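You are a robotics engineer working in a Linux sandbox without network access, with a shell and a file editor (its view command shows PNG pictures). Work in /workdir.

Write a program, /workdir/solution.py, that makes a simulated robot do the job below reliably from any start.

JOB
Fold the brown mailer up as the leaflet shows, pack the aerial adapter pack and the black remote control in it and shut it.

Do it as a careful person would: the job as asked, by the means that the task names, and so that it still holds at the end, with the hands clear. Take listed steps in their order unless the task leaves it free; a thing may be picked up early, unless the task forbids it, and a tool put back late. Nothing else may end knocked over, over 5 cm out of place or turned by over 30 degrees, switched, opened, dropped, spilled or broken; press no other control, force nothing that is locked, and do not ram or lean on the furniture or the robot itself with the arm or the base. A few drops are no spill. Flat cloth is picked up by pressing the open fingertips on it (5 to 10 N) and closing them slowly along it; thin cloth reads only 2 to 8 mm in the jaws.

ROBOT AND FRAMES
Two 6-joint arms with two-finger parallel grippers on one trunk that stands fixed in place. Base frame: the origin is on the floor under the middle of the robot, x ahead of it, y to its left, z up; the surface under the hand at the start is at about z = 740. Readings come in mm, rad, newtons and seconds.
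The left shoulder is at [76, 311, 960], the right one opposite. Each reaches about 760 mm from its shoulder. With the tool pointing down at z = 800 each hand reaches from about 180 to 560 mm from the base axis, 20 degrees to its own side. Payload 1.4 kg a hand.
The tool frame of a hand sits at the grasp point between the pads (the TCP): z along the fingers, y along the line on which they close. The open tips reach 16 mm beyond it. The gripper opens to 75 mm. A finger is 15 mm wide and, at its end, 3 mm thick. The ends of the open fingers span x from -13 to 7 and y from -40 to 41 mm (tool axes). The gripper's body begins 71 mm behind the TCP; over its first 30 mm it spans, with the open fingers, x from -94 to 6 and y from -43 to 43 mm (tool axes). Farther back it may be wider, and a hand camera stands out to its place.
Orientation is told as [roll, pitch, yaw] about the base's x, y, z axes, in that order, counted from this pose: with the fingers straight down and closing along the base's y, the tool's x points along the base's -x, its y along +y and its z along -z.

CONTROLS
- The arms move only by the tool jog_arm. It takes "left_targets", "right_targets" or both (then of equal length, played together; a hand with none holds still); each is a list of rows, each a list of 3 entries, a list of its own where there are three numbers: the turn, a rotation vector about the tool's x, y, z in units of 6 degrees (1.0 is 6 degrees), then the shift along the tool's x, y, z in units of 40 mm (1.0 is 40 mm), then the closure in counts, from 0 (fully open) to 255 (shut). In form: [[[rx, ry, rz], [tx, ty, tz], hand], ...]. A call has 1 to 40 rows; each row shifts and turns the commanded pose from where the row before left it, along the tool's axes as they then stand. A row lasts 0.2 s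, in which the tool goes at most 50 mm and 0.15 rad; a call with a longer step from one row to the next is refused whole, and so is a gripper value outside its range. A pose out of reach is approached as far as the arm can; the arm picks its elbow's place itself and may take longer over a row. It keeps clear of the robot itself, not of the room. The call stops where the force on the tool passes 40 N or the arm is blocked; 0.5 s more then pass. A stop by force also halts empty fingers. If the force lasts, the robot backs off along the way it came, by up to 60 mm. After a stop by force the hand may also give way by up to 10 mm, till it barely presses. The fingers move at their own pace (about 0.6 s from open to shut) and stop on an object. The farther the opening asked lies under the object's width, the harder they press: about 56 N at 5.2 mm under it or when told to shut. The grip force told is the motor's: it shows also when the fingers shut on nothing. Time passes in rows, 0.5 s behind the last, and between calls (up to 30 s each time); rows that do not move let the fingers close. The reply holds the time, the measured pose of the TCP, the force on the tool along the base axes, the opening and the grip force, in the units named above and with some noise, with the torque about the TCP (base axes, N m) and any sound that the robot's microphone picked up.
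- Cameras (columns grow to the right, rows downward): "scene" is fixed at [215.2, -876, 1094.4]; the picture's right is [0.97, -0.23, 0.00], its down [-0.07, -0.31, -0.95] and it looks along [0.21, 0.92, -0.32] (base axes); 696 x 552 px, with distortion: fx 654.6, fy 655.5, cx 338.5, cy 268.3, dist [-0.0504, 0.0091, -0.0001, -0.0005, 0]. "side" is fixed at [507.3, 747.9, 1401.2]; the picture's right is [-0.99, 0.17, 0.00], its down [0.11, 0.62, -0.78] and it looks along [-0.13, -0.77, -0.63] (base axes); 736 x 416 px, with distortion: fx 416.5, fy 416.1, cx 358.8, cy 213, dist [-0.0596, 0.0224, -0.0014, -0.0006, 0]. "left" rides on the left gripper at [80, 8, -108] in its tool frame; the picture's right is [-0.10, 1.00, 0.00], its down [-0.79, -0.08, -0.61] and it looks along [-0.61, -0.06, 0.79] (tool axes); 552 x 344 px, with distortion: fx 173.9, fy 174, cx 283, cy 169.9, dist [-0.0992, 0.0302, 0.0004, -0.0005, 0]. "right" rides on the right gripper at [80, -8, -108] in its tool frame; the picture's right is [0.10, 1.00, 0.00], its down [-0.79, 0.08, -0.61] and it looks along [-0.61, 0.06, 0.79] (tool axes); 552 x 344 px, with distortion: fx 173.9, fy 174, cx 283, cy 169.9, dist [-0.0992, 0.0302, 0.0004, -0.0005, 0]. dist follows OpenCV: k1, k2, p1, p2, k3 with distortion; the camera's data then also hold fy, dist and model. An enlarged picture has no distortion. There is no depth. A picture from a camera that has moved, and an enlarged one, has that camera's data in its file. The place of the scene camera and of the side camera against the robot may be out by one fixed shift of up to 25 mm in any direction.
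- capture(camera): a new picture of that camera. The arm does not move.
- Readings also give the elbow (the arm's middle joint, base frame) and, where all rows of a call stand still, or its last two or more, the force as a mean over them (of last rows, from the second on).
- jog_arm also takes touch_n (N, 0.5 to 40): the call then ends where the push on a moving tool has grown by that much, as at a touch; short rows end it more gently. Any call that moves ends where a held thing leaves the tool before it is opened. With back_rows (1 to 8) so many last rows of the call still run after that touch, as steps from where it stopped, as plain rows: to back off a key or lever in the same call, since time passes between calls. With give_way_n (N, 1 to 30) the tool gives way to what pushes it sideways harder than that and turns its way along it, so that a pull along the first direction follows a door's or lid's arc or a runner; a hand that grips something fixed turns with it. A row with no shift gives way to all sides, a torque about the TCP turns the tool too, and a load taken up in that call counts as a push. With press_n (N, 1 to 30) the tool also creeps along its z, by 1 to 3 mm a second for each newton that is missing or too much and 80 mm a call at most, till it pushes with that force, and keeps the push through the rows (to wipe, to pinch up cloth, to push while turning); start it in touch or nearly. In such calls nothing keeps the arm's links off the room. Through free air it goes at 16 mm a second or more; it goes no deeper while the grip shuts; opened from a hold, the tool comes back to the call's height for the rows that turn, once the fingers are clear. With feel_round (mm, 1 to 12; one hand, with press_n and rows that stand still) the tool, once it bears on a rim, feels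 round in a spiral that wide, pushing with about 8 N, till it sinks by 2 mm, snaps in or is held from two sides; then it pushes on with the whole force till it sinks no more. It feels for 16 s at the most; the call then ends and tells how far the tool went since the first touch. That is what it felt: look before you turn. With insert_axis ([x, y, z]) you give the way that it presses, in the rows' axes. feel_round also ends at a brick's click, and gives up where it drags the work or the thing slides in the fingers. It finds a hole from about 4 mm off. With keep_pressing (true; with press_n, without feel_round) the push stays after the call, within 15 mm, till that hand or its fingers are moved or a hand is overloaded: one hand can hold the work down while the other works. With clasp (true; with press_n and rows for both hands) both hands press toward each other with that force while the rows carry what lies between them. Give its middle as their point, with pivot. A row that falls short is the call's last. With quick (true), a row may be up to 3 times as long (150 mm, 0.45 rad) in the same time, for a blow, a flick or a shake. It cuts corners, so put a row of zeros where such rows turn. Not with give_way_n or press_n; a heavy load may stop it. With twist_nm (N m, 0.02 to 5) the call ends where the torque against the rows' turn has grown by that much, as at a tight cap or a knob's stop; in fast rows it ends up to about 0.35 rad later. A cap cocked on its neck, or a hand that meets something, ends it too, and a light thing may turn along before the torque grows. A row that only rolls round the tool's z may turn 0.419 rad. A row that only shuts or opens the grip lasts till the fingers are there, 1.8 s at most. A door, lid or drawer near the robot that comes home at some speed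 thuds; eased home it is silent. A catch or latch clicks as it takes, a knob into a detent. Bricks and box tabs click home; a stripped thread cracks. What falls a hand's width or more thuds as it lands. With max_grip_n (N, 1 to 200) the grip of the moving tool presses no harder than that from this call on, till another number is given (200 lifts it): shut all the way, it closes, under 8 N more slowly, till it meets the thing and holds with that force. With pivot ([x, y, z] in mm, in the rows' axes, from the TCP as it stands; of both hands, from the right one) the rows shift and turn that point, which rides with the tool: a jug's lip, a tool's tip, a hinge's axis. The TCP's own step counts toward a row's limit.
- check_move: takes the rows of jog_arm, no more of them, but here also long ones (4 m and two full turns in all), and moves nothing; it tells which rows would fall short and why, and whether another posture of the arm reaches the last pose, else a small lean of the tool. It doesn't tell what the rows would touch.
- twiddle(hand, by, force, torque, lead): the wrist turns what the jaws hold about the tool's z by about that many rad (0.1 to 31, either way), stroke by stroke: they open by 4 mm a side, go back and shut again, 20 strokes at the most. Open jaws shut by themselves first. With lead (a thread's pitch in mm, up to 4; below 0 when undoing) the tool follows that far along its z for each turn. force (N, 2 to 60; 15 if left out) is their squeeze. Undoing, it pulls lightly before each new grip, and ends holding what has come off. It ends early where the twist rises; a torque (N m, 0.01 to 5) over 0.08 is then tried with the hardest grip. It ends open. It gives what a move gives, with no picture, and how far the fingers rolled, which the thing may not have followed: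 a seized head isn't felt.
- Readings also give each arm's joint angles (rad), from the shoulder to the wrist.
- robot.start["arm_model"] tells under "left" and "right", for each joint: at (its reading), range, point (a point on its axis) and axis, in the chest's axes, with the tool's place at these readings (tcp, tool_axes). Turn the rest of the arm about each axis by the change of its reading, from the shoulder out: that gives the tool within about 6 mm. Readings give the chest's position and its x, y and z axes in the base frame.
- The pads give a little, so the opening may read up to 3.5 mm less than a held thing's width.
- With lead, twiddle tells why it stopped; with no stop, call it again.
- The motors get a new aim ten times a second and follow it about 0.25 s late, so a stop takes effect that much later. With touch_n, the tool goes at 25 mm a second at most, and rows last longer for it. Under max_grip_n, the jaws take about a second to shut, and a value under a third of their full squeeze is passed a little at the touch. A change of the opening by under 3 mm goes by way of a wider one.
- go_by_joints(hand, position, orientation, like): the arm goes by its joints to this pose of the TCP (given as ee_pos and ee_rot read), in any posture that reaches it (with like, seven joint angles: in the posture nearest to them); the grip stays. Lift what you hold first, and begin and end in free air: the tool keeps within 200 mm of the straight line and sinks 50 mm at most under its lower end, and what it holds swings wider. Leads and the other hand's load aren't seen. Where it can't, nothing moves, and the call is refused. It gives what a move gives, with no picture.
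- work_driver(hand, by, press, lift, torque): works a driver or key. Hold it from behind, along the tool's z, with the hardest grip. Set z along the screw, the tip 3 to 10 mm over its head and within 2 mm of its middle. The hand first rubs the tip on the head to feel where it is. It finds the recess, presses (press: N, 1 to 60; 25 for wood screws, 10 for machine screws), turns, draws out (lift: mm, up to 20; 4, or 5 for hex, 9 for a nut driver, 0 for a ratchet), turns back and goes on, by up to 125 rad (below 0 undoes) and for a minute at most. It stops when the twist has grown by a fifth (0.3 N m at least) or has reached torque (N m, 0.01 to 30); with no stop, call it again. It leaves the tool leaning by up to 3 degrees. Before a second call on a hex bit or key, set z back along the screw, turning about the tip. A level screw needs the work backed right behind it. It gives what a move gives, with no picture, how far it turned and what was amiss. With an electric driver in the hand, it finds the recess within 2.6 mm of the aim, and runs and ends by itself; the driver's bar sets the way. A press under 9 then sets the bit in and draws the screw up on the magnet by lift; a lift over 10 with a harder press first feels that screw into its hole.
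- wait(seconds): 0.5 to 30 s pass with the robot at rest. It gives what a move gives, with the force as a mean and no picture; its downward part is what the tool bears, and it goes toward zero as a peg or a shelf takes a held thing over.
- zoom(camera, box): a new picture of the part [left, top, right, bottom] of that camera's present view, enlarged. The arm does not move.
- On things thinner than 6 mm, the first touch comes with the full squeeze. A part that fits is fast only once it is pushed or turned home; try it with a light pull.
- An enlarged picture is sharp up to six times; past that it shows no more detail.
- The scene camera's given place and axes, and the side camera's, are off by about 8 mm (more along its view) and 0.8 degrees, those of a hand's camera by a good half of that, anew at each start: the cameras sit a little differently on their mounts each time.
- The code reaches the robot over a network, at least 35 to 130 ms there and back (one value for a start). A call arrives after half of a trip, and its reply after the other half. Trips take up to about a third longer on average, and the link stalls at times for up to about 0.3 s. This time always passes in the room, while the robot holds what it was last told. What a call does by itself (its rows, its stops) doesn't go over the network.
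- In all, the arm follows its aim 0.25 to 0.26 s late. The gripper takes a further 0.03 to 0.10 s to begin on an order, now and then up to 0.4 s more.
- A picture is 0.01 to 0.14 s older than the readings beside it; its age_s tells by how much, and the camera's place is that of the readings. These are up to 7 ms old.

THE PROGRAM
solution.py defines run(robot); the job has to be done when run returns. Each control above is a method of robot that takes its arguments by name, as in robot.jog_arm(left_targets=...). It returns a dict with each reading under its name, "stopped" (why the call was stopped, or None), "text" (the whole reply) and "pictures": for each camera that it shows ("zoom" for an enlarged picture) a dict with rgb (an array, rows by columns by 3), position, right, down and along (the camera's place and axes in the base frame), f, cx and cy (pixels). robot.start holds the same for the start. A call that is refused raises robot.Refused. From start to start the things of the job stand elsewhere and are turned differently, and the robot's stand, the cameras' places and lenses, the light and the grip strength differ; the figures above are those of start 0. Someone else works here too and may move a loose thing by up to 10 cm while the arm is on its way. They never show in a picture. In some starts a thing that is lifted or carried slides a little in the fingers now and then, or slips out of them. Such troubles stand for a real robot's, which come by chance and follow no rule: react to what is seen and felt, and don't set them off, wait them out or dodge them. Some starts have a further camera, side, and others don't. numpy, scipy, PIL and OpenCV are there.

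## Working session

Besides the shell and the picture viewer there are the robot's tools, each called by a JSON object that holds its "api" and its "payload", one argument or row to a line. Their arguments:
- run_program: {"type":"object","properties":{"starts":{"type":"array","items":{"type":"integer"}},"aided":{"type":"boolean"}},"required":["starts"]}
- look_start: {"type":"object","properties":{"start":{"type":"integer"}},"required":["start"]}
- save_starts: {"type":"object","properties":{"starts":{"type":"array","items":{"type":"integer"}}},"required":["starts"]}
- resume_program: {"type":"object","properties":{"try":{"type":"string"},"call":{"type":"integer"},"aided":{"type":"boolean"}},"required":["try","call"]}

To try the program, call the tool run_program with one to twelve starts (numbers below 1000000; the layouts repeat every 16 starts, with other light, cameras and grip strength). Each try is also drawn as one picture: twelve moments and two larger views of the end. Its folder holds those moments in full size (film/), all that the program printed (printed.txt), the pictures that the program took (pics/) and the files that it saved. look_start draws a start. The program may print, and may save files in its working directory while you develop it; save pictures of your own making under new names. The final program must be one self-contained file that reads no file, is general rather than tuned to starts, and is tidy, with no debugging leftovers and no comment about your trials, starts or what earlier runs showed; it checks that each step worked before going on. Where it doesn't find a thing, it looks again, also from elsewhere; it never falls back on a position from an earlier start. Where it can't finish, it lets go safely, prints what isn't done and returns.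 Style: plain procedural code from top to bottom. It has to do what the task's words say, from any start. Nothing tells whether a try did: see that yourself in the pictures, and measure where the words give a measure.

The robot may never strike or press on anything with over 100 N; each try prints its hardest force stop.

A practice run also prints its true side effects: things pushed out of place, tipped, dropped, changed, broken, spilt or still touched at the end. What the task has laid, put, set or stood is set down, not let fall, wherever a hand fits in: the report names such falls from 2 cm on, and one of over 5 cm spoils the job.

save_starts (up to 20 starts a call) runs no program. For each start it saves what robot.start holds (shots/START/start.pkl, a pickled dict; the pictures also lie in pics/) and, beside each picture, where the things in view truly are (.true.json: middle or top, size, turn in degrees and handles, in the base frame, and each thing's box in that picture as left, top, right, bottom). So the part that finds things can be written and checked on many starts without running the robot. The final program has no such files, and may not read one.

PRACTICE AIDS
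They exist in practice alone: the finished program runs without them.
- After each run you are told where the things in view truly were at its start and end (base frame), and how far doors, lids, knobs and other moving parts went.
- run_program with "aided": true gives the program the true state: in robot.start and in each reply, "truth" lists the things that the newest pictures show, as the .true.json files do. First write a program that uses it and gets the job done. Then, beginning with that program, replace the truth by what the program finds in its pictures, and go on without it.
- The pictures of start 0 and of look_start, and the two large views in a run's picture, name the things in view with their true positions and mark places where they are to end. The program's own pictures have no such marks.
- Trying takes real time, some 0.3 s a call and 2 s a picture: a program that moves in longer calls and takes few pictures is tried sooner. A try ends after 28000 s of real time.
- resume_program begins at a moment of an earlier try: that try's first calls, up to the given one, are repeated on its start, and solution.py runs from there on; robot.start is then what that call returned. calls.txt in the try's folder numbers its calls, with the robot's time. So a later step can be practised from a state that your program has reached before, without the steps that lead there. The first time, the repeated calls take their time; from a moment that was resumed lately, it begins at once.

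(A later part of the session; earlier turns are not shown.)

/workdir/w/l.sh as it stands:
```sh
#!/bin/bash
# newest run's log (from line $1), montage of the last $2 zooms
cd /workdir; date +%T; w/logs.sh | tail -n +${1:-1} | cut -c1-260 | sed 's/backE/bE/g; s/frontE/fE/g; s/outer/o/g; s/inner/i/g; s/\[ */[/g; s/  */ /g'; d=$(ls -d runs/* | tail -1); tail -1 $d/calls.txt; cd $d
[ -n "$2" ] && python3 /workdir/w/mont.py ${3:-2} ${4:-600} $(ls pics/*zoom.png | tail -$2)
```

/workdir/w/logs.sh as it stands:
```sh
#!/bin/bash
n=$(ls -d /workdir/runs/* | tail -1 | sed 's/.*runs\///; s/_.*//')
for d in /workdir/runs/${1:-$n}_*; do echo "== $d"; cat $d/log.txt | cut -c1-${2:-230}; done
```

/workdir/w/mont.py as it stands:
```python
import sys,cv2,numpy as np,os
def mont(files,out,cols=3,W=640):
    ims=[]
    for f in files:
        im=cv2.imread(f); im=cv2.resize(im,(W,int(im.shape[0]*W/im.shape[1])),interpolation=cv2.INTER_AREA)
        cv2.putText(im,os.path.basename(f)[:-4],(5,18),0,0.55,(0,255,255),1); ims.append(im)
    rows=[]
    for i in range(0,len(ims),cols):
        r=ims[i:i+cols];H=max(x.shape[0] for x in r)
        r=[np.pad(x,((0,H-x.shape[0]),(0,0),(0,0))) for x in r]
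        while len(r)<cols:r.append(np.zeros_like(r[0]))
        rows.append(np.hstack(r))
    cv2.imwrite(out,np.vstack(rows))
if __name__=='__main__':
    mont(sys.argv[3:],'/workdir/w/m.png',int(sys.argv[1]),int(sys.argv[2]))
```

{"api": "resume_program", "payload": {
  "try": "066_start15",
  "call": 229,
  "aided": true
}}

```text
start 15: the program ran to its end; ended at 542 s after 14 calls; force stops 0; side effects: none; picture: runs/069_start15/film.png
truly, at the start (base frame, mm): brown mailer middle [297.0, -20.0, 741.0], turned -88.0 degrees; aerial adapter pack middle [283.0, -416.0, 750.0], turned 65.0 degrees; brown mailer inside top [301.0, -20.0, 743.0], turned -88.0 degrees; black remote control middle [354.0, 287.0, 749.0], turned -84.0 degrees; brown mailer right inner wall middle [306.0, -214.0, 741.0], turned to 0.0 degrees (shut 90.0, open 0.0); brown mailer right wall top middle [304.0, -179.0, 741.0], turned to 0.0 degrees (shut 90.0, open 0.0); brown mailer right outer wall middle [303.0, -145.0, 741.0], turned to -0.0 degrees (shut 90.0, open 0.0); brown mailer left outer wall middle [292.0, 105.0, 741.0], turned to -0.0 degrees (shut 90.0, open 0.0); brown mailer left wall top middle [290.0, 140.0, 741.0], turned to 0.0 degrees (shut 90.0, open 0.0); brown mailer right back ear middle [389.0, -131.0, 741.0], turned to 0.0 degrees (shut 90.0, open 0.0); brown mailer left back ear middle [379.0, 99.0, 741.0], turned to 0.0 degrees (shut 90.0, open 0.0); brown mailer left inner wall middle [289.0, 174.0, 741.0], turned to 0.0 degrees (shut 90.0, open 0.0); brown mailer right front ear middle [216.0, -138.0, 741.0], turned to -0.0 degrees (shut 90.0, open 0.0); brown mailer left front ear middle [206.0, 91.0, 741.0], turned to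 -0.0 degrees (shut 90.0, open 0.0); brown mailer back wall middle [385.0, -16.0, 741.0], turned to -0.0 degrees (shut 90.0, open 0.0); brown mailer left lid wing middle [467.0, 93.0, 741.0], turned to 0.0 degrees (shut 90.0, open 0.0)
truly, at the end (base frame, mm): brown mailer middle [413.0, 7.0, 741.0], turned -91.0 degrees; aerial adapter pack middle [412.0, -29.0, 753.0], turned 2.0 degrees; brown mailer inside top [417.0, 7.0, 743.0], turned -91.0 degrees; black remote control middle [410.0, 35.0, 752.0], turned -91.0 degrees; brown mailer tuck flap middle [476.0, 6.0, 942.0], turned to -0.2 degrees (shut 90.0, open 0.0); brown mailer right lid wing middle [452.0, -70.0, 859.0], turned to 103.4 degrees (shut 90.0, open 0.0); brown mailer left lid wing middle [454.0, 84.0, 859.0], turned to 100.6 degrees (shut 90.0, open 0.0); brown mailer lid middle [476.0, 6.0, 859.0], turned to 5.7 degrees (shut 90.0, open 0.0); brown mailer left wall top middle [415.0, 97.0, 805.0], turned to 79.5 degrees (shut 90.0, open 0.0); brown mailer left back ear middle [449.0, 97.0, 774.0], turned to 89.5 degrees (shut 90.0, open 0.0); brown mailer left outer wall middle [415.0, 101.0, 773.0], turned to 89.6 degrees (shut 90.0, open 0.0); brown mailer left inner wall middle [415.0, 93.0, 775.0], turned to 99.7 degrees (shut 90.0, open 0.0); brown mailer right wall top middle [412.0, -83.0, 805.0], turned to 88.2 degrees (shut 90.0, open 0.0); brown mailer left front ear middle [383.0, 98.0, 772.0], turned to 89.5 degrees (shut 90.0, open 0.0); brown mailer right back ear middle [446.0, -84.0, 774.0], turned to 89.5 degrees (shut 90.0, open 0.0); brown mailer right inner wall middle [412.0, -79.0, 774.0], turned to 91.1 degrees (shut 90.0, open 0.0)
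truly, parts that move: brown mailer right inner wall turns from 90 (shut) to 0 (open) degrees: 0 at the start, 0 to 91.1 on the way, 91.1 at the end; brown mailer right wall top turns from 90 (shut) to 0 (open) degrees: 0 at the start, 0 to 88.2 on the way, 88.2 at the end; brown mailer right outer wall turns from 90 (shut) to 0 (open) degrees: -0 at the start, -0 to 89.5 on the way, 89.5 at the end; brown mailer left outer wall turns from 90 (shut) to 0 (open) degrees: -0 at the start, -0 to 89.6 on the way, 89.6 at the end; brown mailer left wall top turns from 90 (shut) to 0 (open) degrees: 0 at the start, 0 to 79.5 on the way, 79.5 at the end; brown mailer right back ear turns from 90 (shut) to 0 (open) degrees: 0 at the start, 0 to 89.5 on the way, 89.5 at the end; brown mailer left back ear turns from 90 (shut) to 0 (open) degrees: 0 at the start, 0 to 89.5 on the way, 89.5 at the end; brown mailer left inner wall turns from 90 (shut) to 0 (open) degrees: 0 at the start, 0 to 99.7 on the way, 99.7 at the end
```

```bash
cd /workdir && w/l.sh 1 4 2 500; cat runs/069_start15/printed.txt | tail -20; cat runs/069_start15/calls.txt | tail -20
```

```text
02:42:20
== /workdir/runs/069_start15
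start t=512 L[-38 52 121]F[3 1 0]w9g56 R[39 52 123]F[-1 0 0]w7g56 off-5,-8,0,z1,t0 back=84 bE+=90 bE-=90 i+=91 i-=100 lid=6 o+=90 top+=88 top-=80 wing+=172 wing-=172
left wing t=516 L[-44 56 120]F[0 1 0]w9g56 R[190 49 154]F[-1 -1 0]w60g0 off-11,-4,2,z1,t0 front=90 o-=90 wing+=104
behind tuck t=528 R[-7 80 291]F[0 4 0]w0g43 off-10,-4,2,z0,t0 
tuck 74 r 50 6.0 t=533 R[28 11 194]F[0 -2 0]w0g43 off-10,-4,2,z1,t0 
tuck 125 r 52 5.0 t=535 R[40 11 150]F[1 2 1]w0g43 off-10,-4,2,z1,t0 
tuck bent t=537 R[29 47 218]F[-1 -3 -1]w0g43 off-10,-4,2,z0,t0 
left wing t=541 L[-191 48 149]F[2 -3 0]w59g0 off-14,4,-2,z0,t0 wing-=101
MARK bent call 210
ready t=542 off0,0,0,z0,t0 
MARK end call 212
243 541.9 s wait
224 496.8 s jog_arm
225 502.4 s jog_arm
226 504.2 s jog_arm
227 505.6 s jog_arm
228 508.0 s jog_arm
229 510.9 s jog_arm
230 510.9 s capture
231 512.0 s wait
232 513.4 s jog_arm
233 515.8 s jog_arm
234 524.5 s jog_arm
235 527.9 s jog_arm
236 533.2 s jog_arm
237 534.6 s jog_arm
238 536.6 s jog_arm
239 538.2 s jog_arm
240 540.6 s jog_arm
241 540.7 s zoom
242 540.8 s capture
243 541.9 s wait
```

View /workdir/w/m.png

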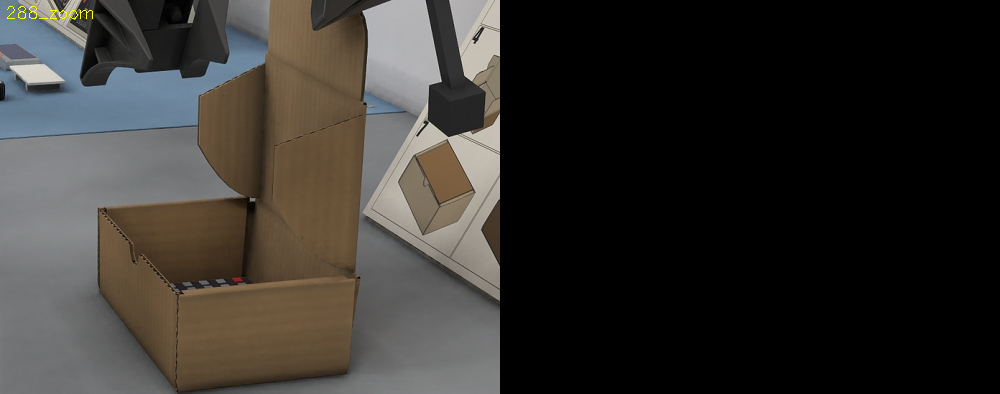

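View /workdir/runs/069_start15/film.png

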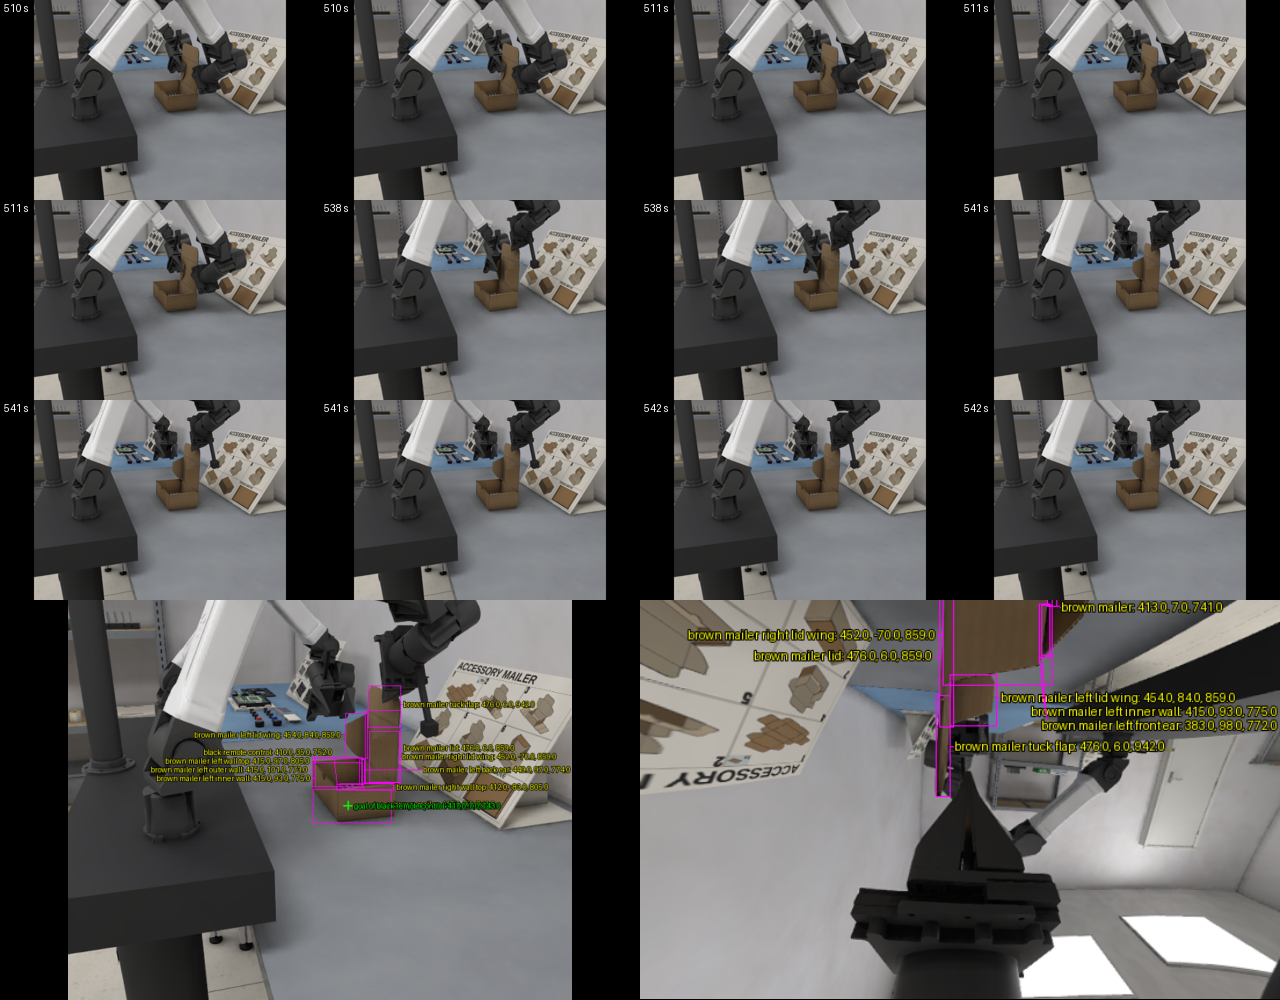

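```bash
cd /workdir && cat src/b_motion.py && sed -n 1,60p src/e_fold.py && cat w/l.sh w/build.sh w/mock.py w/t17.py
```

```text
# ---------------------------------------------------------------- moving
# Poses are true ones unless they are called aims: an aim is what the arm has to be told, and would read.


class Trouble(Exception):
    """A step did not work and the job cannot go on."""


S = {}


def begin(robot):
    S.clear()
    S.update(clicks=0, angles={}, sightings=[], places=[], robot=robot, last=robot.start, aim={}, grip={}, chain={}, error={}, usual={}, q={})
    for hand in HANDS:
        S["chain"][hand] = arm_chain(robot.start, hand)
        S["aim"][hand] = read_pose(robot.start, hand)
        S["q"][hand] = read_joints(robot.start, hand)
        S["grip"][hand] = 0
        S["error"][hand] = np.zeros(15)
        S["usual"][hand] = inverse(S["chain"][hand], own_side(hand, 350, 150, 800), S["q"][hand])[0]


def true_pose(hand, q, e):
    """The tool's pose at the joint readings q. The errors e: joints, camera mount, the arm's stand."""
    return frame(p=e[12:15]) @ forward(S["chain"][hand], q + e[:6])[0]


def where(hand):
    q = read_joints(S["last"], hand)
    return true_pose(hand, q, S["error"][hand]) @ inv(forward(S["chain"][hand], q)[0]) @ read_pose(S["last"], hand)


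def aimed(hand):
    q = inverse(S["chain"][hand], S["aim"][hand], S["q"][hand], limited=False)[0]
    return true_pose(hand, q, S["error"][hand])


def joints_for(hand, T, q):
    e = S["error"][hand]
    goal = frame(p=-e[12:15]) @ T
    q, miss = inverse(S["chain"][hand], goal, q + e[:6], limited=False)
    q = q - e[:6]
    low, high = S["chain"][hand]["range"].T
    within = np.clip(q, low + 0.02, high - 0.02)
    return within, miss + 40 * np.abs(q - within).max()


def aims_for(hand, poses):
    q, out = S["q"][hand], []
    for T in poses:
        q, miss = joints_for(hand, T, q)
        if miss > 3:
            raise Trouble(f"the {hand} hand does not reach {np.round(T[:3, 3])}")
        out.append(forward(S["chain"][hand], q)[0])
    return out


STIFFNESS = vec(70, 70, 56, 9.2, 9.5, 9.2) * 1000


def pressing(hand, T, force, point=(0, 0, 16)):
    """The pose to ask of the soft arm so that it stands at T and exerts this force (N) with a point of the tool."""
    q = joints_for(hand, T, S["q"][hand])[0]
    P, points, axes = forward(S["chain"][hand], q)
    torque = np.cross(axes, apply(P, point) - points) @ np.asarray(force, float)
    return true_pose(hand, q + torque / STIFFNESS, S["error"][hand])


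def counts(opening):
    return int(np.clip(round(255 * (1 - opening / 75.0)), 0, 255))


def row_between(A, B, grip):
    D = inv(A) @ B
    return [(rotvec(D[:3, :3]) / np.radians(6)).tolist(), (D[:3, 3] / 40).tolist(), int(grip)]


def pieces(A, B, mm, rad):
    d, a = gap(A, B)
    return max(1, int(np.ceil(max(d / mm, a / rad))))


def send(aims, grips=None, **options):
    """Plays equally long lists of aims (one a row) on one hand or both. Returns why it ended early, or None.
    Card that gives way between the jaws stops a call and slackens both arms: they take up their aims again."""
    n, done = len(next(iter(aims.values()))), 0
    while done < n:
        before, rows = dict(S["aim"]), {hand + "_targets": [] for hand in aims}
        for i in range(done, min(n, done + 40)):
            for hand, poses in aims.items():
                S["grip"][hand] = grips[hand][min(i, len(grips[hand]) - 1)] if hand in (grips or {}) else S["grip"][hand]
                rows[hand + "_targets"].append(row_between(S["aim"][hand], poses[i], S["grip"][hand]))
                S["aim"][hand] = poses[i]
        reply = S["last"] = S["robot"].jog_arm(**rows, **options)
        S["clicks"] += str(reply.get("heard")).count("click")
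        why = reply["stopped"]
        for hand in HANDS:
            S["q"][hand] = read_joints(reply, hand)
            short = [v for k, v in reply.items() if k.startswith(hand + " hand out of reach")]
            if reply["stopped"] or short:
                S["aim"][hand] = read_pose(reply, hand)
                why = why or short[0]
        slack = re.search(r"row (\d+).*held thing left", why or "")
        if why and not slack:
            return why
        done += int(slack[1]) if slack else 40
        if slack:
            wanted = {hand: aims[hand][min(done, n) - 1] if hand in aims else before[hand] for hand in HANDS}
            for hand in grips or {}:
                S["grip"][hand] = grips[hand][min(done, len(grips[hand])) - 1]
            m = max(pieces(S["aim"][hand], wanted[hand], 15, 0.1) for hand in HANDS)
            why = send({hand: [blend(S["aim"][hand], wanted[hand], (j + 1) / m) for j in range(m)] for hand in HANDS})
            if why:
                return why
    return None


def move(paths, mm=40.0, rad=0.13, opening=None, rest=0, **options):
    """Takes hands through lists of poses on straight lines, at `mm` a row, in step with each other.
    An opening is one number, or one for each pose."""
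    at = {hand: aimed(hand) for hand in paths}
    poses, grips = {hand: [] for hand in paths}, {hand: [] for hand in opening or {}}
    for i in range(max(len(p) for p in paths.values())):
        to = {hand: p[min(i, len(p) - 1)] for hand, p in paths.items()}
        n = max(pieces(at[hand], to[hand], mm, rad) for hand in paths)
        for hand in paths:
            poses[hand] += [blend(at[hand], to[hand], (j + 1) / n) for j in range(n)]
        for hand in grips:
            span = [opening[hand]] * 2 if np.isscalar(opening[hand]) else (opening[hand][max(i - 1, 0)], opening[hand][i])
            grips[hand] += [counts(x) for x in np.linspace(*span, n + 1)[:-1]]
        at = to
    return send({hand: aims_for(hand, poses[hand] + rest * poses[hand][-1:]) for hand in paths}, grips, **options)


def jaws(hand, opening, rows=2, **options):
    """Opens or shuts a hand that stands still. Returns the opening that it reads then."""
    send({hand: rows * [S["aim"][hand]]}, {hand: [counts(opening)]}, **options)
    return S["last"][hand + "_width"]


def tool(p, yaw=0.0, lean=0.0, toward=0.0):
    """A tool pose: fin toward `yaw`, the fingers leaning by `lean` so that they point toward `toward`."""
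    t = np.radians(toward)
    return frame(rot(np.radians(lean) * vec(np.sin(t), -np.cos(t), 0)) @ rot_z(yaw) @ DOWN, p)


def own_side(hand, x, out, z, yaw=0.0, lean=0.0, toward=90.0):
    """A pose on the hand's own side; its angles count from straight ahead toward the other hand."""
    s = SIDE[hand]
    return tool((x, s * out, z), -s * yaw, lean, -s * toward)

# ---------------------------------------------------------------- folding
# Places and directions are in the mailer's frame here, mirrored in u while S["flip"] is -1.


def tip(p, yaw, lean, toward, opening=0, pitch=0):
    """The tool's pose with its fingertips at p; with an opening, the one that lies away from `toward`.
    A pitch turns it about the line of the jaws, so that the fin rises."""
    if S["flip"] < 0:
        p, yaw, toward = (-p[0], p[1], p[2]), 180 - yaw, 180 - toward
    R = tool((0, 0, 0), yaw, lean, toward)[:3, :3] @ rot((0, -np.radians(pitch), 0))
    return S["box"] @ frame(R, p - R @ vec(0, -np.sign(R[:, 1] @ rot_z(toward)[:, 0]) * opening / 2, 16))


def pushing(hand, T, force):
    return pressing(hand, T, S["box"][:3, :3] @ (vec(S["flip"], 1, 1) * force))


def pinned(hand, u, v, yaw, lean, toward, force=(0, 0, -9)):
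    """The poses by which a shut hand comes down on the card and holds it."""
    T = tip((u, v, CARD + 2), yaw, lean, toward)
    return [frame(p=(0, 0, 25)) @ T, T, pushing(hand, T, force)]


def on_flap(hinge, out, r, angle, off=0.0):
    """The point r from a crease, `off` behind the flap that lay toward `out` and is turned up by `angle`."""
    a, d = np.radians(angle), rot_z(out)[:, 0]
    return vec(*hinge, CARD / 2) + d * (r * np.cos(a) + off * np.sin(a)) + vec(0, 0, r * np.sin(a) - off * np.cos(a))


def edge_lift(hand, panel, spot, out, yaw, angle, push, bend, follow=1.0, pitch=0):
    """The poses by which a finger's pad takes a flat panel up by its edge, which faces `out` at `spot`, and those
    by which it lets go. It pushes against the edge with `push` N; `bend` N across the panel make its crease give."""
    n = rot_z(out)[:, 0]

    def turned(a):
        return turn_about(vec(*PANELS[panel][1], CARD / 2), vec(*PANELS[panel][2], 0), np.radians(a))

    def at(a, off, up=0.0):
        return tip(apply(turned(a), vec(*spot, CARD / 2 + up) + off * n), yaw, 5 - a * follow, out + 180, 62, pitch)

    def bearing(a, inward, up):
        return pushing(hand, at(a, -1), turned(a)[:3, :3] @ (vec(0, 0, up) - inward * n))
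    path = [at(0, 14, 18), at(0, 12, -8), at(0, -10, -8), bearing(0, push / 2, -6), bearing(0, push, -6)]
    path += [bearing(angle * t, push, min(bend + 2, 20 * t)) for t in (0.03, 0.08, 0.15, 0.25, 0.4, 0.6, 0.8, 1.0)]
    return path, [at(angle - 3, 8), at(angle - 8, 25)]


def bend_wall(hand, s, u, first):
    """Pushes the back wall (s = 1) or the front wall (s = -1) over so far that it springs back to upright."""
    def push(a, newtons):
        r, lean = np.interp(a, (60, 130), (46, 51)), np.interp(a, (20, 60, 90, 135, 175), (62, 72, 68, 50, 36))
        along = on_flap((0, 0), 90 * s, 0, np.interp(a, (100, 130, 155), (100, 150, 176)), -newtons) - (0, 0, CARD / 2)
        return pushing(hand, tip(on_flap((u, 56.5 * s), 90 * s, r, a, 4), 0, lean, -90 * s), along)
    path = [push(a, np.interp(a, (128, 146, 168), (3.5, 14, 26))) for a in np.linspace(first, 168, 14)]
    must(move({hand: path}, mm=12, rest=15)); note("over")
    must(move({hand: [push(a, 0) for a in range(150, 69, -16)] + [tip((u, 135 * s, 60), 0, 60, -90 * s)]}, mm=18))


def fold_back_wall(folder, holder):
#!/bin/bash
# newest run's log (from line $1), montage of the last $2 zooms
cd /workdir; date +%T; w/logs.sh | tail -n +${1:-1} | cut -c1-260 | sed 's/backE/bE/g; s/frontE/fE/g; s/outer/o/g; s/inner/i/g; s/\[ */[/g; s/  */ /g'; d=$(ls -d runs/* | tail -1); tail -1 $d/calls.txt; cd $d
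[ -n "$2" ] && python3 /workdir/w/mont.py ${3:-2} ${4:-600} $(ls pics/*zoom.png | tail -$2)
#!/bin/bash
# usage: build.sh main.py   -> solution.py = src/[a-y]_*.py + main
cd /workdir; cat src/[a-y]_*.py "$@" > solution.py; python3 -m py_compile solution.py && echo built
# offline dry run: kinematics + clearance to panels (S['angles']).  usage: exec after col.py
from scipy.spatial import cKDTree
PGRID={}
for n_,(_,_,_,poly_) in PANELS.items():
    P_=np.array(poly_);g_=np.stack(np.meshgrid(np.arange(P_[:,0].min(),P_[:,0].max(),5),np.arange(P_[:,1].min(),P_[:,1].max(),5)),-1).reshape(-1,2)
    g_=np.vstack([g_[in_polygon(poly_,g_)],outline_points(poly_,4)[0]]);PGRID[n_]=np.c_[g_,np.full(len(g_),1.5)]
TREES={}
def ptree():
    a=S.get('angles',{});k=tuple(sorted(a.items()))
    if k not in TREES:
        F=panel_frames(a);TREES[k]=(cKDTree(np.vstack([apply(F[n],g) for n,g in PGRID.items()])),np.concatenate([[n]*len(g) for n,g in PGRID.items()]))
    return TREES[k]
real_pressing=pressing;FF=True
def pressing(hand,T,*a): return real_pressing(hand,T,*a) if FF else T
class Mock:
    class Refused(Exception): pass
    def __init__(s,start):
        s.start=start;s.r=dict(start);s.t=0;s.rows=0
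        s.ch={h:arm_chain(start,h) for h in HANDS};s.T={h:read_pose(start,h) for h in HANDS};s.q={h:read_joints(start,h) for h in HANDS};s.w={h:75. for h in HANDS}
        s.pts={};s.worst={};s.trace=[];s.hold={};s.near={}
    def parts(s,h):
        w=round(s.w[h]/5)*5
        if w not in s.pts:
            P=hand_parts(w);P['fin']=np.vstack([P.pop('f+'),P.pop('f-')]);P['tip']=P['fin'][P['fin'][:,2]>-15];P['fin']=P['fin'][P['fin'][:,2]<=-15]
            b=P['body'];P['body']=b[(np.abs(b[:,1])>42)|(b[:,0]<-93)|(b[:,0]>5)|(b[:,2]>-72)]
            st={'fin':7,'tip':3,'body':4,'cyl':3,'cam':4}
            s.pts[w]=(np.vstack([p[::st[k]] for k,p in P.items()]),np.concatenate([[k]*len(p[::st[k]]) for k,p in P.items()]))
        return s.pts[w]
    def P(s,h): return apply(s.T[h],s.parts(h)[0])
    def low(s,k,v):
        s.worst[k]=min(s.worst.get(k,1e9),round(float(v)))
    def jog_arm(s,left_targets=None,right_targets=None,**o):
        R={h:r for h,r in (('left',left_targets),('right',right_targets)) if r}
        n={len(r) for r in R.values()};assert len(n)==1 and max(n)<=40
        for i in range(max(n)):
            for h,r in R.items():
                rv,t,g=r[i];rv=np.radians(6)*np.array(rv);t=40*np.array(t)
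                assert np.linalg.norm(t)<=50.01 and np.linalg.norm(rv)<=0.1501,(h,t,rv)
                s.T[h]=s.T[h]@frame(rot(rv),t);s.w[h]=max(s.hold.get(h,0),75*(1-g/255))
                s.q[h],m=inverse(s.ch[h],s.T[h],s.q[h]);s.low('miss',-m)
                mar=np.degrees(np.minimum(s.q[h]-s.ch[h]['range'][:,0],s.ch[h]['range'][:,1]-s.q[h]));s.low(f'j{h[0]}{mar.argmin()+1}',mar.min())
                P=s.P(h);J=forward(s.ch[h],s.q[h])[1]
                s.low('minx',min(P[:,0].min(),J[3:5,0].min()))
                lf=np.abs(P[:,1])<230
                if lf.any(): s.low('-maxx',-(P[lf,0]-np.minimum(P[lf,2]-740,250)*.5).max())
                c=apply(s.T[h],(88,0,-120));s.low('cam',max(c[0]-180,c[2]-860));s.low('j5x',J[4,0])
                if not FF:
                    names=s.parts(h)[1];s.low('bodyz',P[(names!='tip'),2].min()-740)
                    tr,pn=ptree();iB=inv(S['box']);d,k=tr.query(apply(iB,P),distance_upper_bound=25)
                    A=np.vstack([np.linspace(J[i],J[i+1],8) for i in (2,3,4)]);da,ka=tr.query(apply(iB,A),distance_upper_bound=70)
                    for dd,kk,nn in ((d-1.5,k,names),(da-43,ka,np.array(['arm']*len(A)))):
                        for j in np.flatnonzero(dd<25):
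                            key=f'{h[0]}.{nn[j]}/{pn[kk[j]]}';s.near[key]=min(s.near.get(key,99),round(dd[j]))
            if np.linalg.norm(s.T['left'][:3,3]-s.T['right'][:3,3])<400: s.low('gap',cKDTree(s.P('left')).query(s.P('right'))[0].min())
            s.t+=.2;s.trace.append({h:(s.T[h].copy(),s.w[h]) for h in HANDS})
        s.t+=.6
        return s.reply()
    def wait(s,seconds): s.t+=seconds;return s.reply()
    def reply(s):
        r=dict(s.r,stopped=None,time_s=s.t,text='')
        for h in HANDS:
            r[h+'_ee_pos']=s.T[h][:3,3].copy();r[h+'_ee_rot']=Rotation.from_matrix(s.T[h][:3,:3]@DOWN).as_euler('xyz')
            q=np.zeros(7);q[JOINTS]=s.q[h];r[h+'_joint angles']=q;r[h+'_width']=s.w[h]
        return r
    def capture(s,camera): return {'pictures':{camera:s.start['pictures'][camera]}}
def mock(n=15):
    m=Mock(pickle.load(open(f'/workdir/shots/{n}/start.pkl','rb')));begin(m);S['box']=t_box({'truth':things(n)})[0];S['places']=[vec(*S['box'][:2,3],yaw_of(S['box']))];return m
QUIET=False;LIM=18
def note(t,want=None):
    m=S['robot']
    lim=dict(miss=0,cam=20,j5x=215,minx=160,bodyz=10,gap=45)
    o=[f'{k}={v}' for k,v in sorted(m.worst.items()) if v<lim.get(k,12 if k[0]=='j' else -560)]
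    flat=('floor','outer','top','inner')
    o+=[f'{k}={v}' for k,v in sorted(m.near.items()) if v<(LIM if not('tip/' in k or 'fin/' in k) else 10) and not('tip/floor' in k)]
    if o and not QUIET: print('  ',t,f't={m.t:.0f}',*o)
    m.worst={};m.near={}
def say(*a): print(*a)
def snap(*a,**k): pass
def mark(n): pass
def look(h): return None
def things(n):
    import json
    return [t for f in glob.glob(f'/workdir/shots/{n}/pics/*.true.json') for t in json.load(open(f))['things']]
exec(open('/workdir/w/col.py').read());exec(open('/workdir/w/mock.py').read())
FF=False
m=mock();S['box']=flat_at(395,0,-90);S['flip']=1;L,R=HANDS
both_look(340,260,900);m.worst={};m.near={}
S['angles']={'back':90,'front':90,'lid':8,**{a+b:90 for a in('front ear','back ear','outer','top','inner') for b in '+-'}}
B=S['box']
m.hold[R]=45;w=pick(R,(283,-416),60);pack(R,45,28);m.hold[R]=0
m.hold[L]=40;w=pick(L,(380,420),-20);pack(L,40,-33);m.hold[L]=0
S['angles']['lid']=0;S['flip']=-1;hold_lid(L);S['flip']=1;S['angles']['wing+']=178;fold_wing(R);S['flip']=-1;leave_wing(L)
fold_wing(L);S['angles']['wing-']=178;S['flip']=1;S['angles']['wing+']=90
leave_wing(R);bend_tuck(R);S['angles'].update({'tuck':60,'wing-':90});S['flip']=-1;leave_wing(L);S['flip']=1
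n0=note
def note(t):
    if t.startswith('lead'): print(t);S['robot'].near={}
    n0(t)
shut_lid(R)
```

```bash
cd /workdir && cat src/a_geom.py; ls runs/069_start15 runs/069_start15/pics | head -40
```

```text
import re

import numpy as np
import cv2
from scipy.optimize import least_squares
from scipy.spatial.transform import Rotation

# ---------------------------------------------------------------- frames

HANDS = ("left", "right")
SIDE = {"left": 1, "right": -1}
OTHER = {"left": "right", "right": "left"}
TABLE = 740.0
DOWN = np.diag([-1.0, 1.0, -1.0])


def vec(*a):
    return np.array(a, float)


def unit(v):
    v = np.asarray(v, float)
    return v / np.linalg.norm(v)


def rot(rv):
    return cv2.Rodrigues(np.asarray(rv, float))[0]


def rotvec(R):
    return Rotation.from_matrix(R).as_rotvec()


def rot_z(deg):
    return rot([0, 0, np.radians(deg)])


def frame(R=np.eye(3), p=(0, 0, 0)):
    T = np.eye(4)
    T[:3, :3] = R
    T[:3, 3] = p
    return T


def inv(T):
    return frame(T[:3, :3].T, -T[:3, :3].T @ T[:3, 3])


def apply(T, P):
    return np.asarray(P, float) @ T[:3, :3].T + T[:3, 3]


def turn_about(point, axis, rad):
    R = rot(np.asarray(axis, float) * rad)
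    return frame(R, point - R @ point)


def twist(x):
    return frame(rot(x[3:6]), x[:3])


def blend(A, B, t):
    R = A[:3, :3] @ rot(t * rotvec(A[:3, :3].T @ B[:3, :3]))
    return frame(R, A[:3, 3] + t * (B[:3, 3] - A[:3, 3]))


def gap(A, B):
    return np.linalg.norm(A[:3, 3] - B[:3, 3]), np.linalg.norm(rotvec(A[:3, :3].T @ B[:3, :3]))


def yaw_of(T):
    return np.degrees(np.arctan2(T[1, 0], T[0, 0]))


def wrap(deg):
    return (deg + 180.0) % 360.0 - 180.0


# ---------------------------------------------------------------- the mailer
# Its frame: u along the floor's long side, v from the front wall to the lid, w up from the table.

CARD = 3.0


def mirrored(half):
    return half + [(-u, v) for u, v in half[::-1]]


def make_panels():
    """name: (parent, a point on the crease, the crease's axis, outline in the flat blank)"""
    notch = [(11.2, -119.4), (9.7, -113.8), (5.6, -109.7), (0.1, -108.4)]
    tuck = [(77.2, 229), (77.2, 263.5), (75.2, 272.4), (70.3, 279.2), (63.3, 283.7), (55, 285.3)]
    panels = {
        "floor": (None, None, None, mirrored([(93.3, -56.5), (93.3, 56.5)])),
        "front": ("floor", (0, -56.5), (-1, 0), mirrored([(90.2, -56.5), (90.2, -119.4)] + notch)),
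        "back": ("floor", (0, 56.5), (1, 0), mirrored([(90.2, 56.5), (90.2, 119.4)])),
        "lid": ("back", (0, 119.4), (1, 0), mirrored([(82, 119.4), (82, 229)])),
        "tuck": ("lid", (0, 229), (1, 0), mirrored(tuck)),
    }
    ear = [(90.2, 59.8), (138.7, 59.8), (142.3, 63.6), (142.3, 101.6), (117.7, 115.3), (90.2, 117.2)]
    outer = [(93.3, 56.3), (99.3, 57.8), (156.3, 57.8)]
    inner = [(163.2, 53.6), (223.5, 50.7), (223.5, 40.6), (226.5, 38.6), (226.5, 20.8), (223.5, 18.8)]
    wing = [(82, 122), (90.2, 123.2), (100, 127.4), (109.2, 134.2), (117.8, 143), (135.2, 168.2),
            (135.2, 203), (82, 222)]
    for s, tag in ((1, "+"), (-1, "-")):
        def side(points):
            return [(s * u, v) for u, v in points]

        def both(points):
            return side(points + [(u, -v) for u, v in points[::-1]])
        axis = (0, -s)
        panels["front ear" + tag] = ("front", (s * 90.0, 0), axis, side([(u, -v) for u, v in ear]))
        panels["back ear" + tag] = ("back", (s * 90.0, 0), axis, side(ear))
        panels["outer" + tag] = ("floor", (s * 93.3, 0), axis, both(outer))
        panels["top" + tag] = ("outer" + tag, (s * 156.3, 0), axis, both([(156.3, 53.8), (163.2, 53.6)]))
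        panels["inner" + tag] = ("top" + tag, (s * 163.2, 0), axis, both(inner))
        panels["wing" + tag] = ("lid", (s * 82.0, 0), axis, side(wing))
    return panels


PANELS = make_panels()
SLOTS = [[(s * 84.6, t * 18.0), (s * 89.2, t * 18.0), (s * 89.2, t * 41.7), (s * 84.6, t * 41.7)]
         for s in (1, -1) for t in (1, -1)]


def panel_frames(angles):
    """Where each panel is, in the mailer's frame, with the creases at these angles (degrees)."""
    out = {}
    for name, (parent, point, axis, _) in PANELS.items():
        if parent is None:
            out[name] = np.eye(4)
        else:
            hinge = turn_about(vec(*point, CARD / 2), vec(*axis, 0), np.radians(angles.get(name, 0.0)))
            out[name] = out[parent] @ hinge
    return out


# ---------------------------------------------------------------- the arms

JOINTS = [0, 1, 3, 4, 5, 6]


def arm_chain(start, hand):
    m = start["arm_model"][hand]
    chest = vec(0, 0, 960.0)
    return {"at": np.array(m["at"])[JOINTS], "range": np.array(m["range"])[JOINTS],
            "point": np.array(m["point"])[JOINTS] + chest,
            "axis": np.array([unit(m["axis"][j]) for j in JOINTS]),
            "tool": frame(Rotation.from_matrix(np.array(m["tool_axes"]).T).as_matrix(), m["tcp"] + chest)}


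def forward(chain, q):
    """The tool's pose, and the joints' points and axes, at the joint angles q."""
    T = np.eye(4)
    points, axes = [], []
    for j in range(6):
        points.append(T[:3, :3] @ chain["point"][j] + T[:3, 3])
        axes.append(T[:3, :3] @ chain["axis"][j])
        T = T @ turn_about(chain["point"][j], chain["axis"][j], q[j] - chain["at"][j])
    return T @ chain["tool"], np.array(points), np.array(axes)


def inverse(chain, goal, q, limited=True):
    """Joint angles near q for the pose, and by how much (mm) they miss it."""
    q = np.array(q, float)
    for _ in range(60):
        T, points, axes = forward(chain, q)
        e = np.r_[goal[:3, 3] - T[:3, 3], 200 * rotvec(goal[:3, :3] @ T[:3, :3].T)]
        if np.linalg.norm(e) < 0.02:
            break
        J = np.vstack([np.cross(axes, T[:3, 3] - points).T, 200 * axes.T])
        step = np.linalg.solve(J.T @ J + 20 * np.eye(6), J.T @ e)
        q += step * min(1.0, 0.4 / np.abs(step).max())
        if limited:
            q = np.clip(q, chain["range"][:, 0], chain["range"][:, 1])
    return q, np.linalg.norm(e)


def read_pose(reply, hand):
    R = Rotation.from_euler("xyz", reply[hand + "_ee_rot"]).as_matrix() @ DOWN
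    return frame(R, reply[hand + "_ee_pos"])


def read_joints(reply, hand):
    return np.array(reply[hand + "_joint angles"])[JOINTS]
runs/069_start15:
calls.txt
film
film.png
log.txt
mark_bent.pkl
mark_end.pkl
pics
printed.txt
solution.py

runs/069_start15/pics:
276_scene.json
276_scene.png
288_zoom.json
288_zoom.png
289_scene.json
289_scene.png
```

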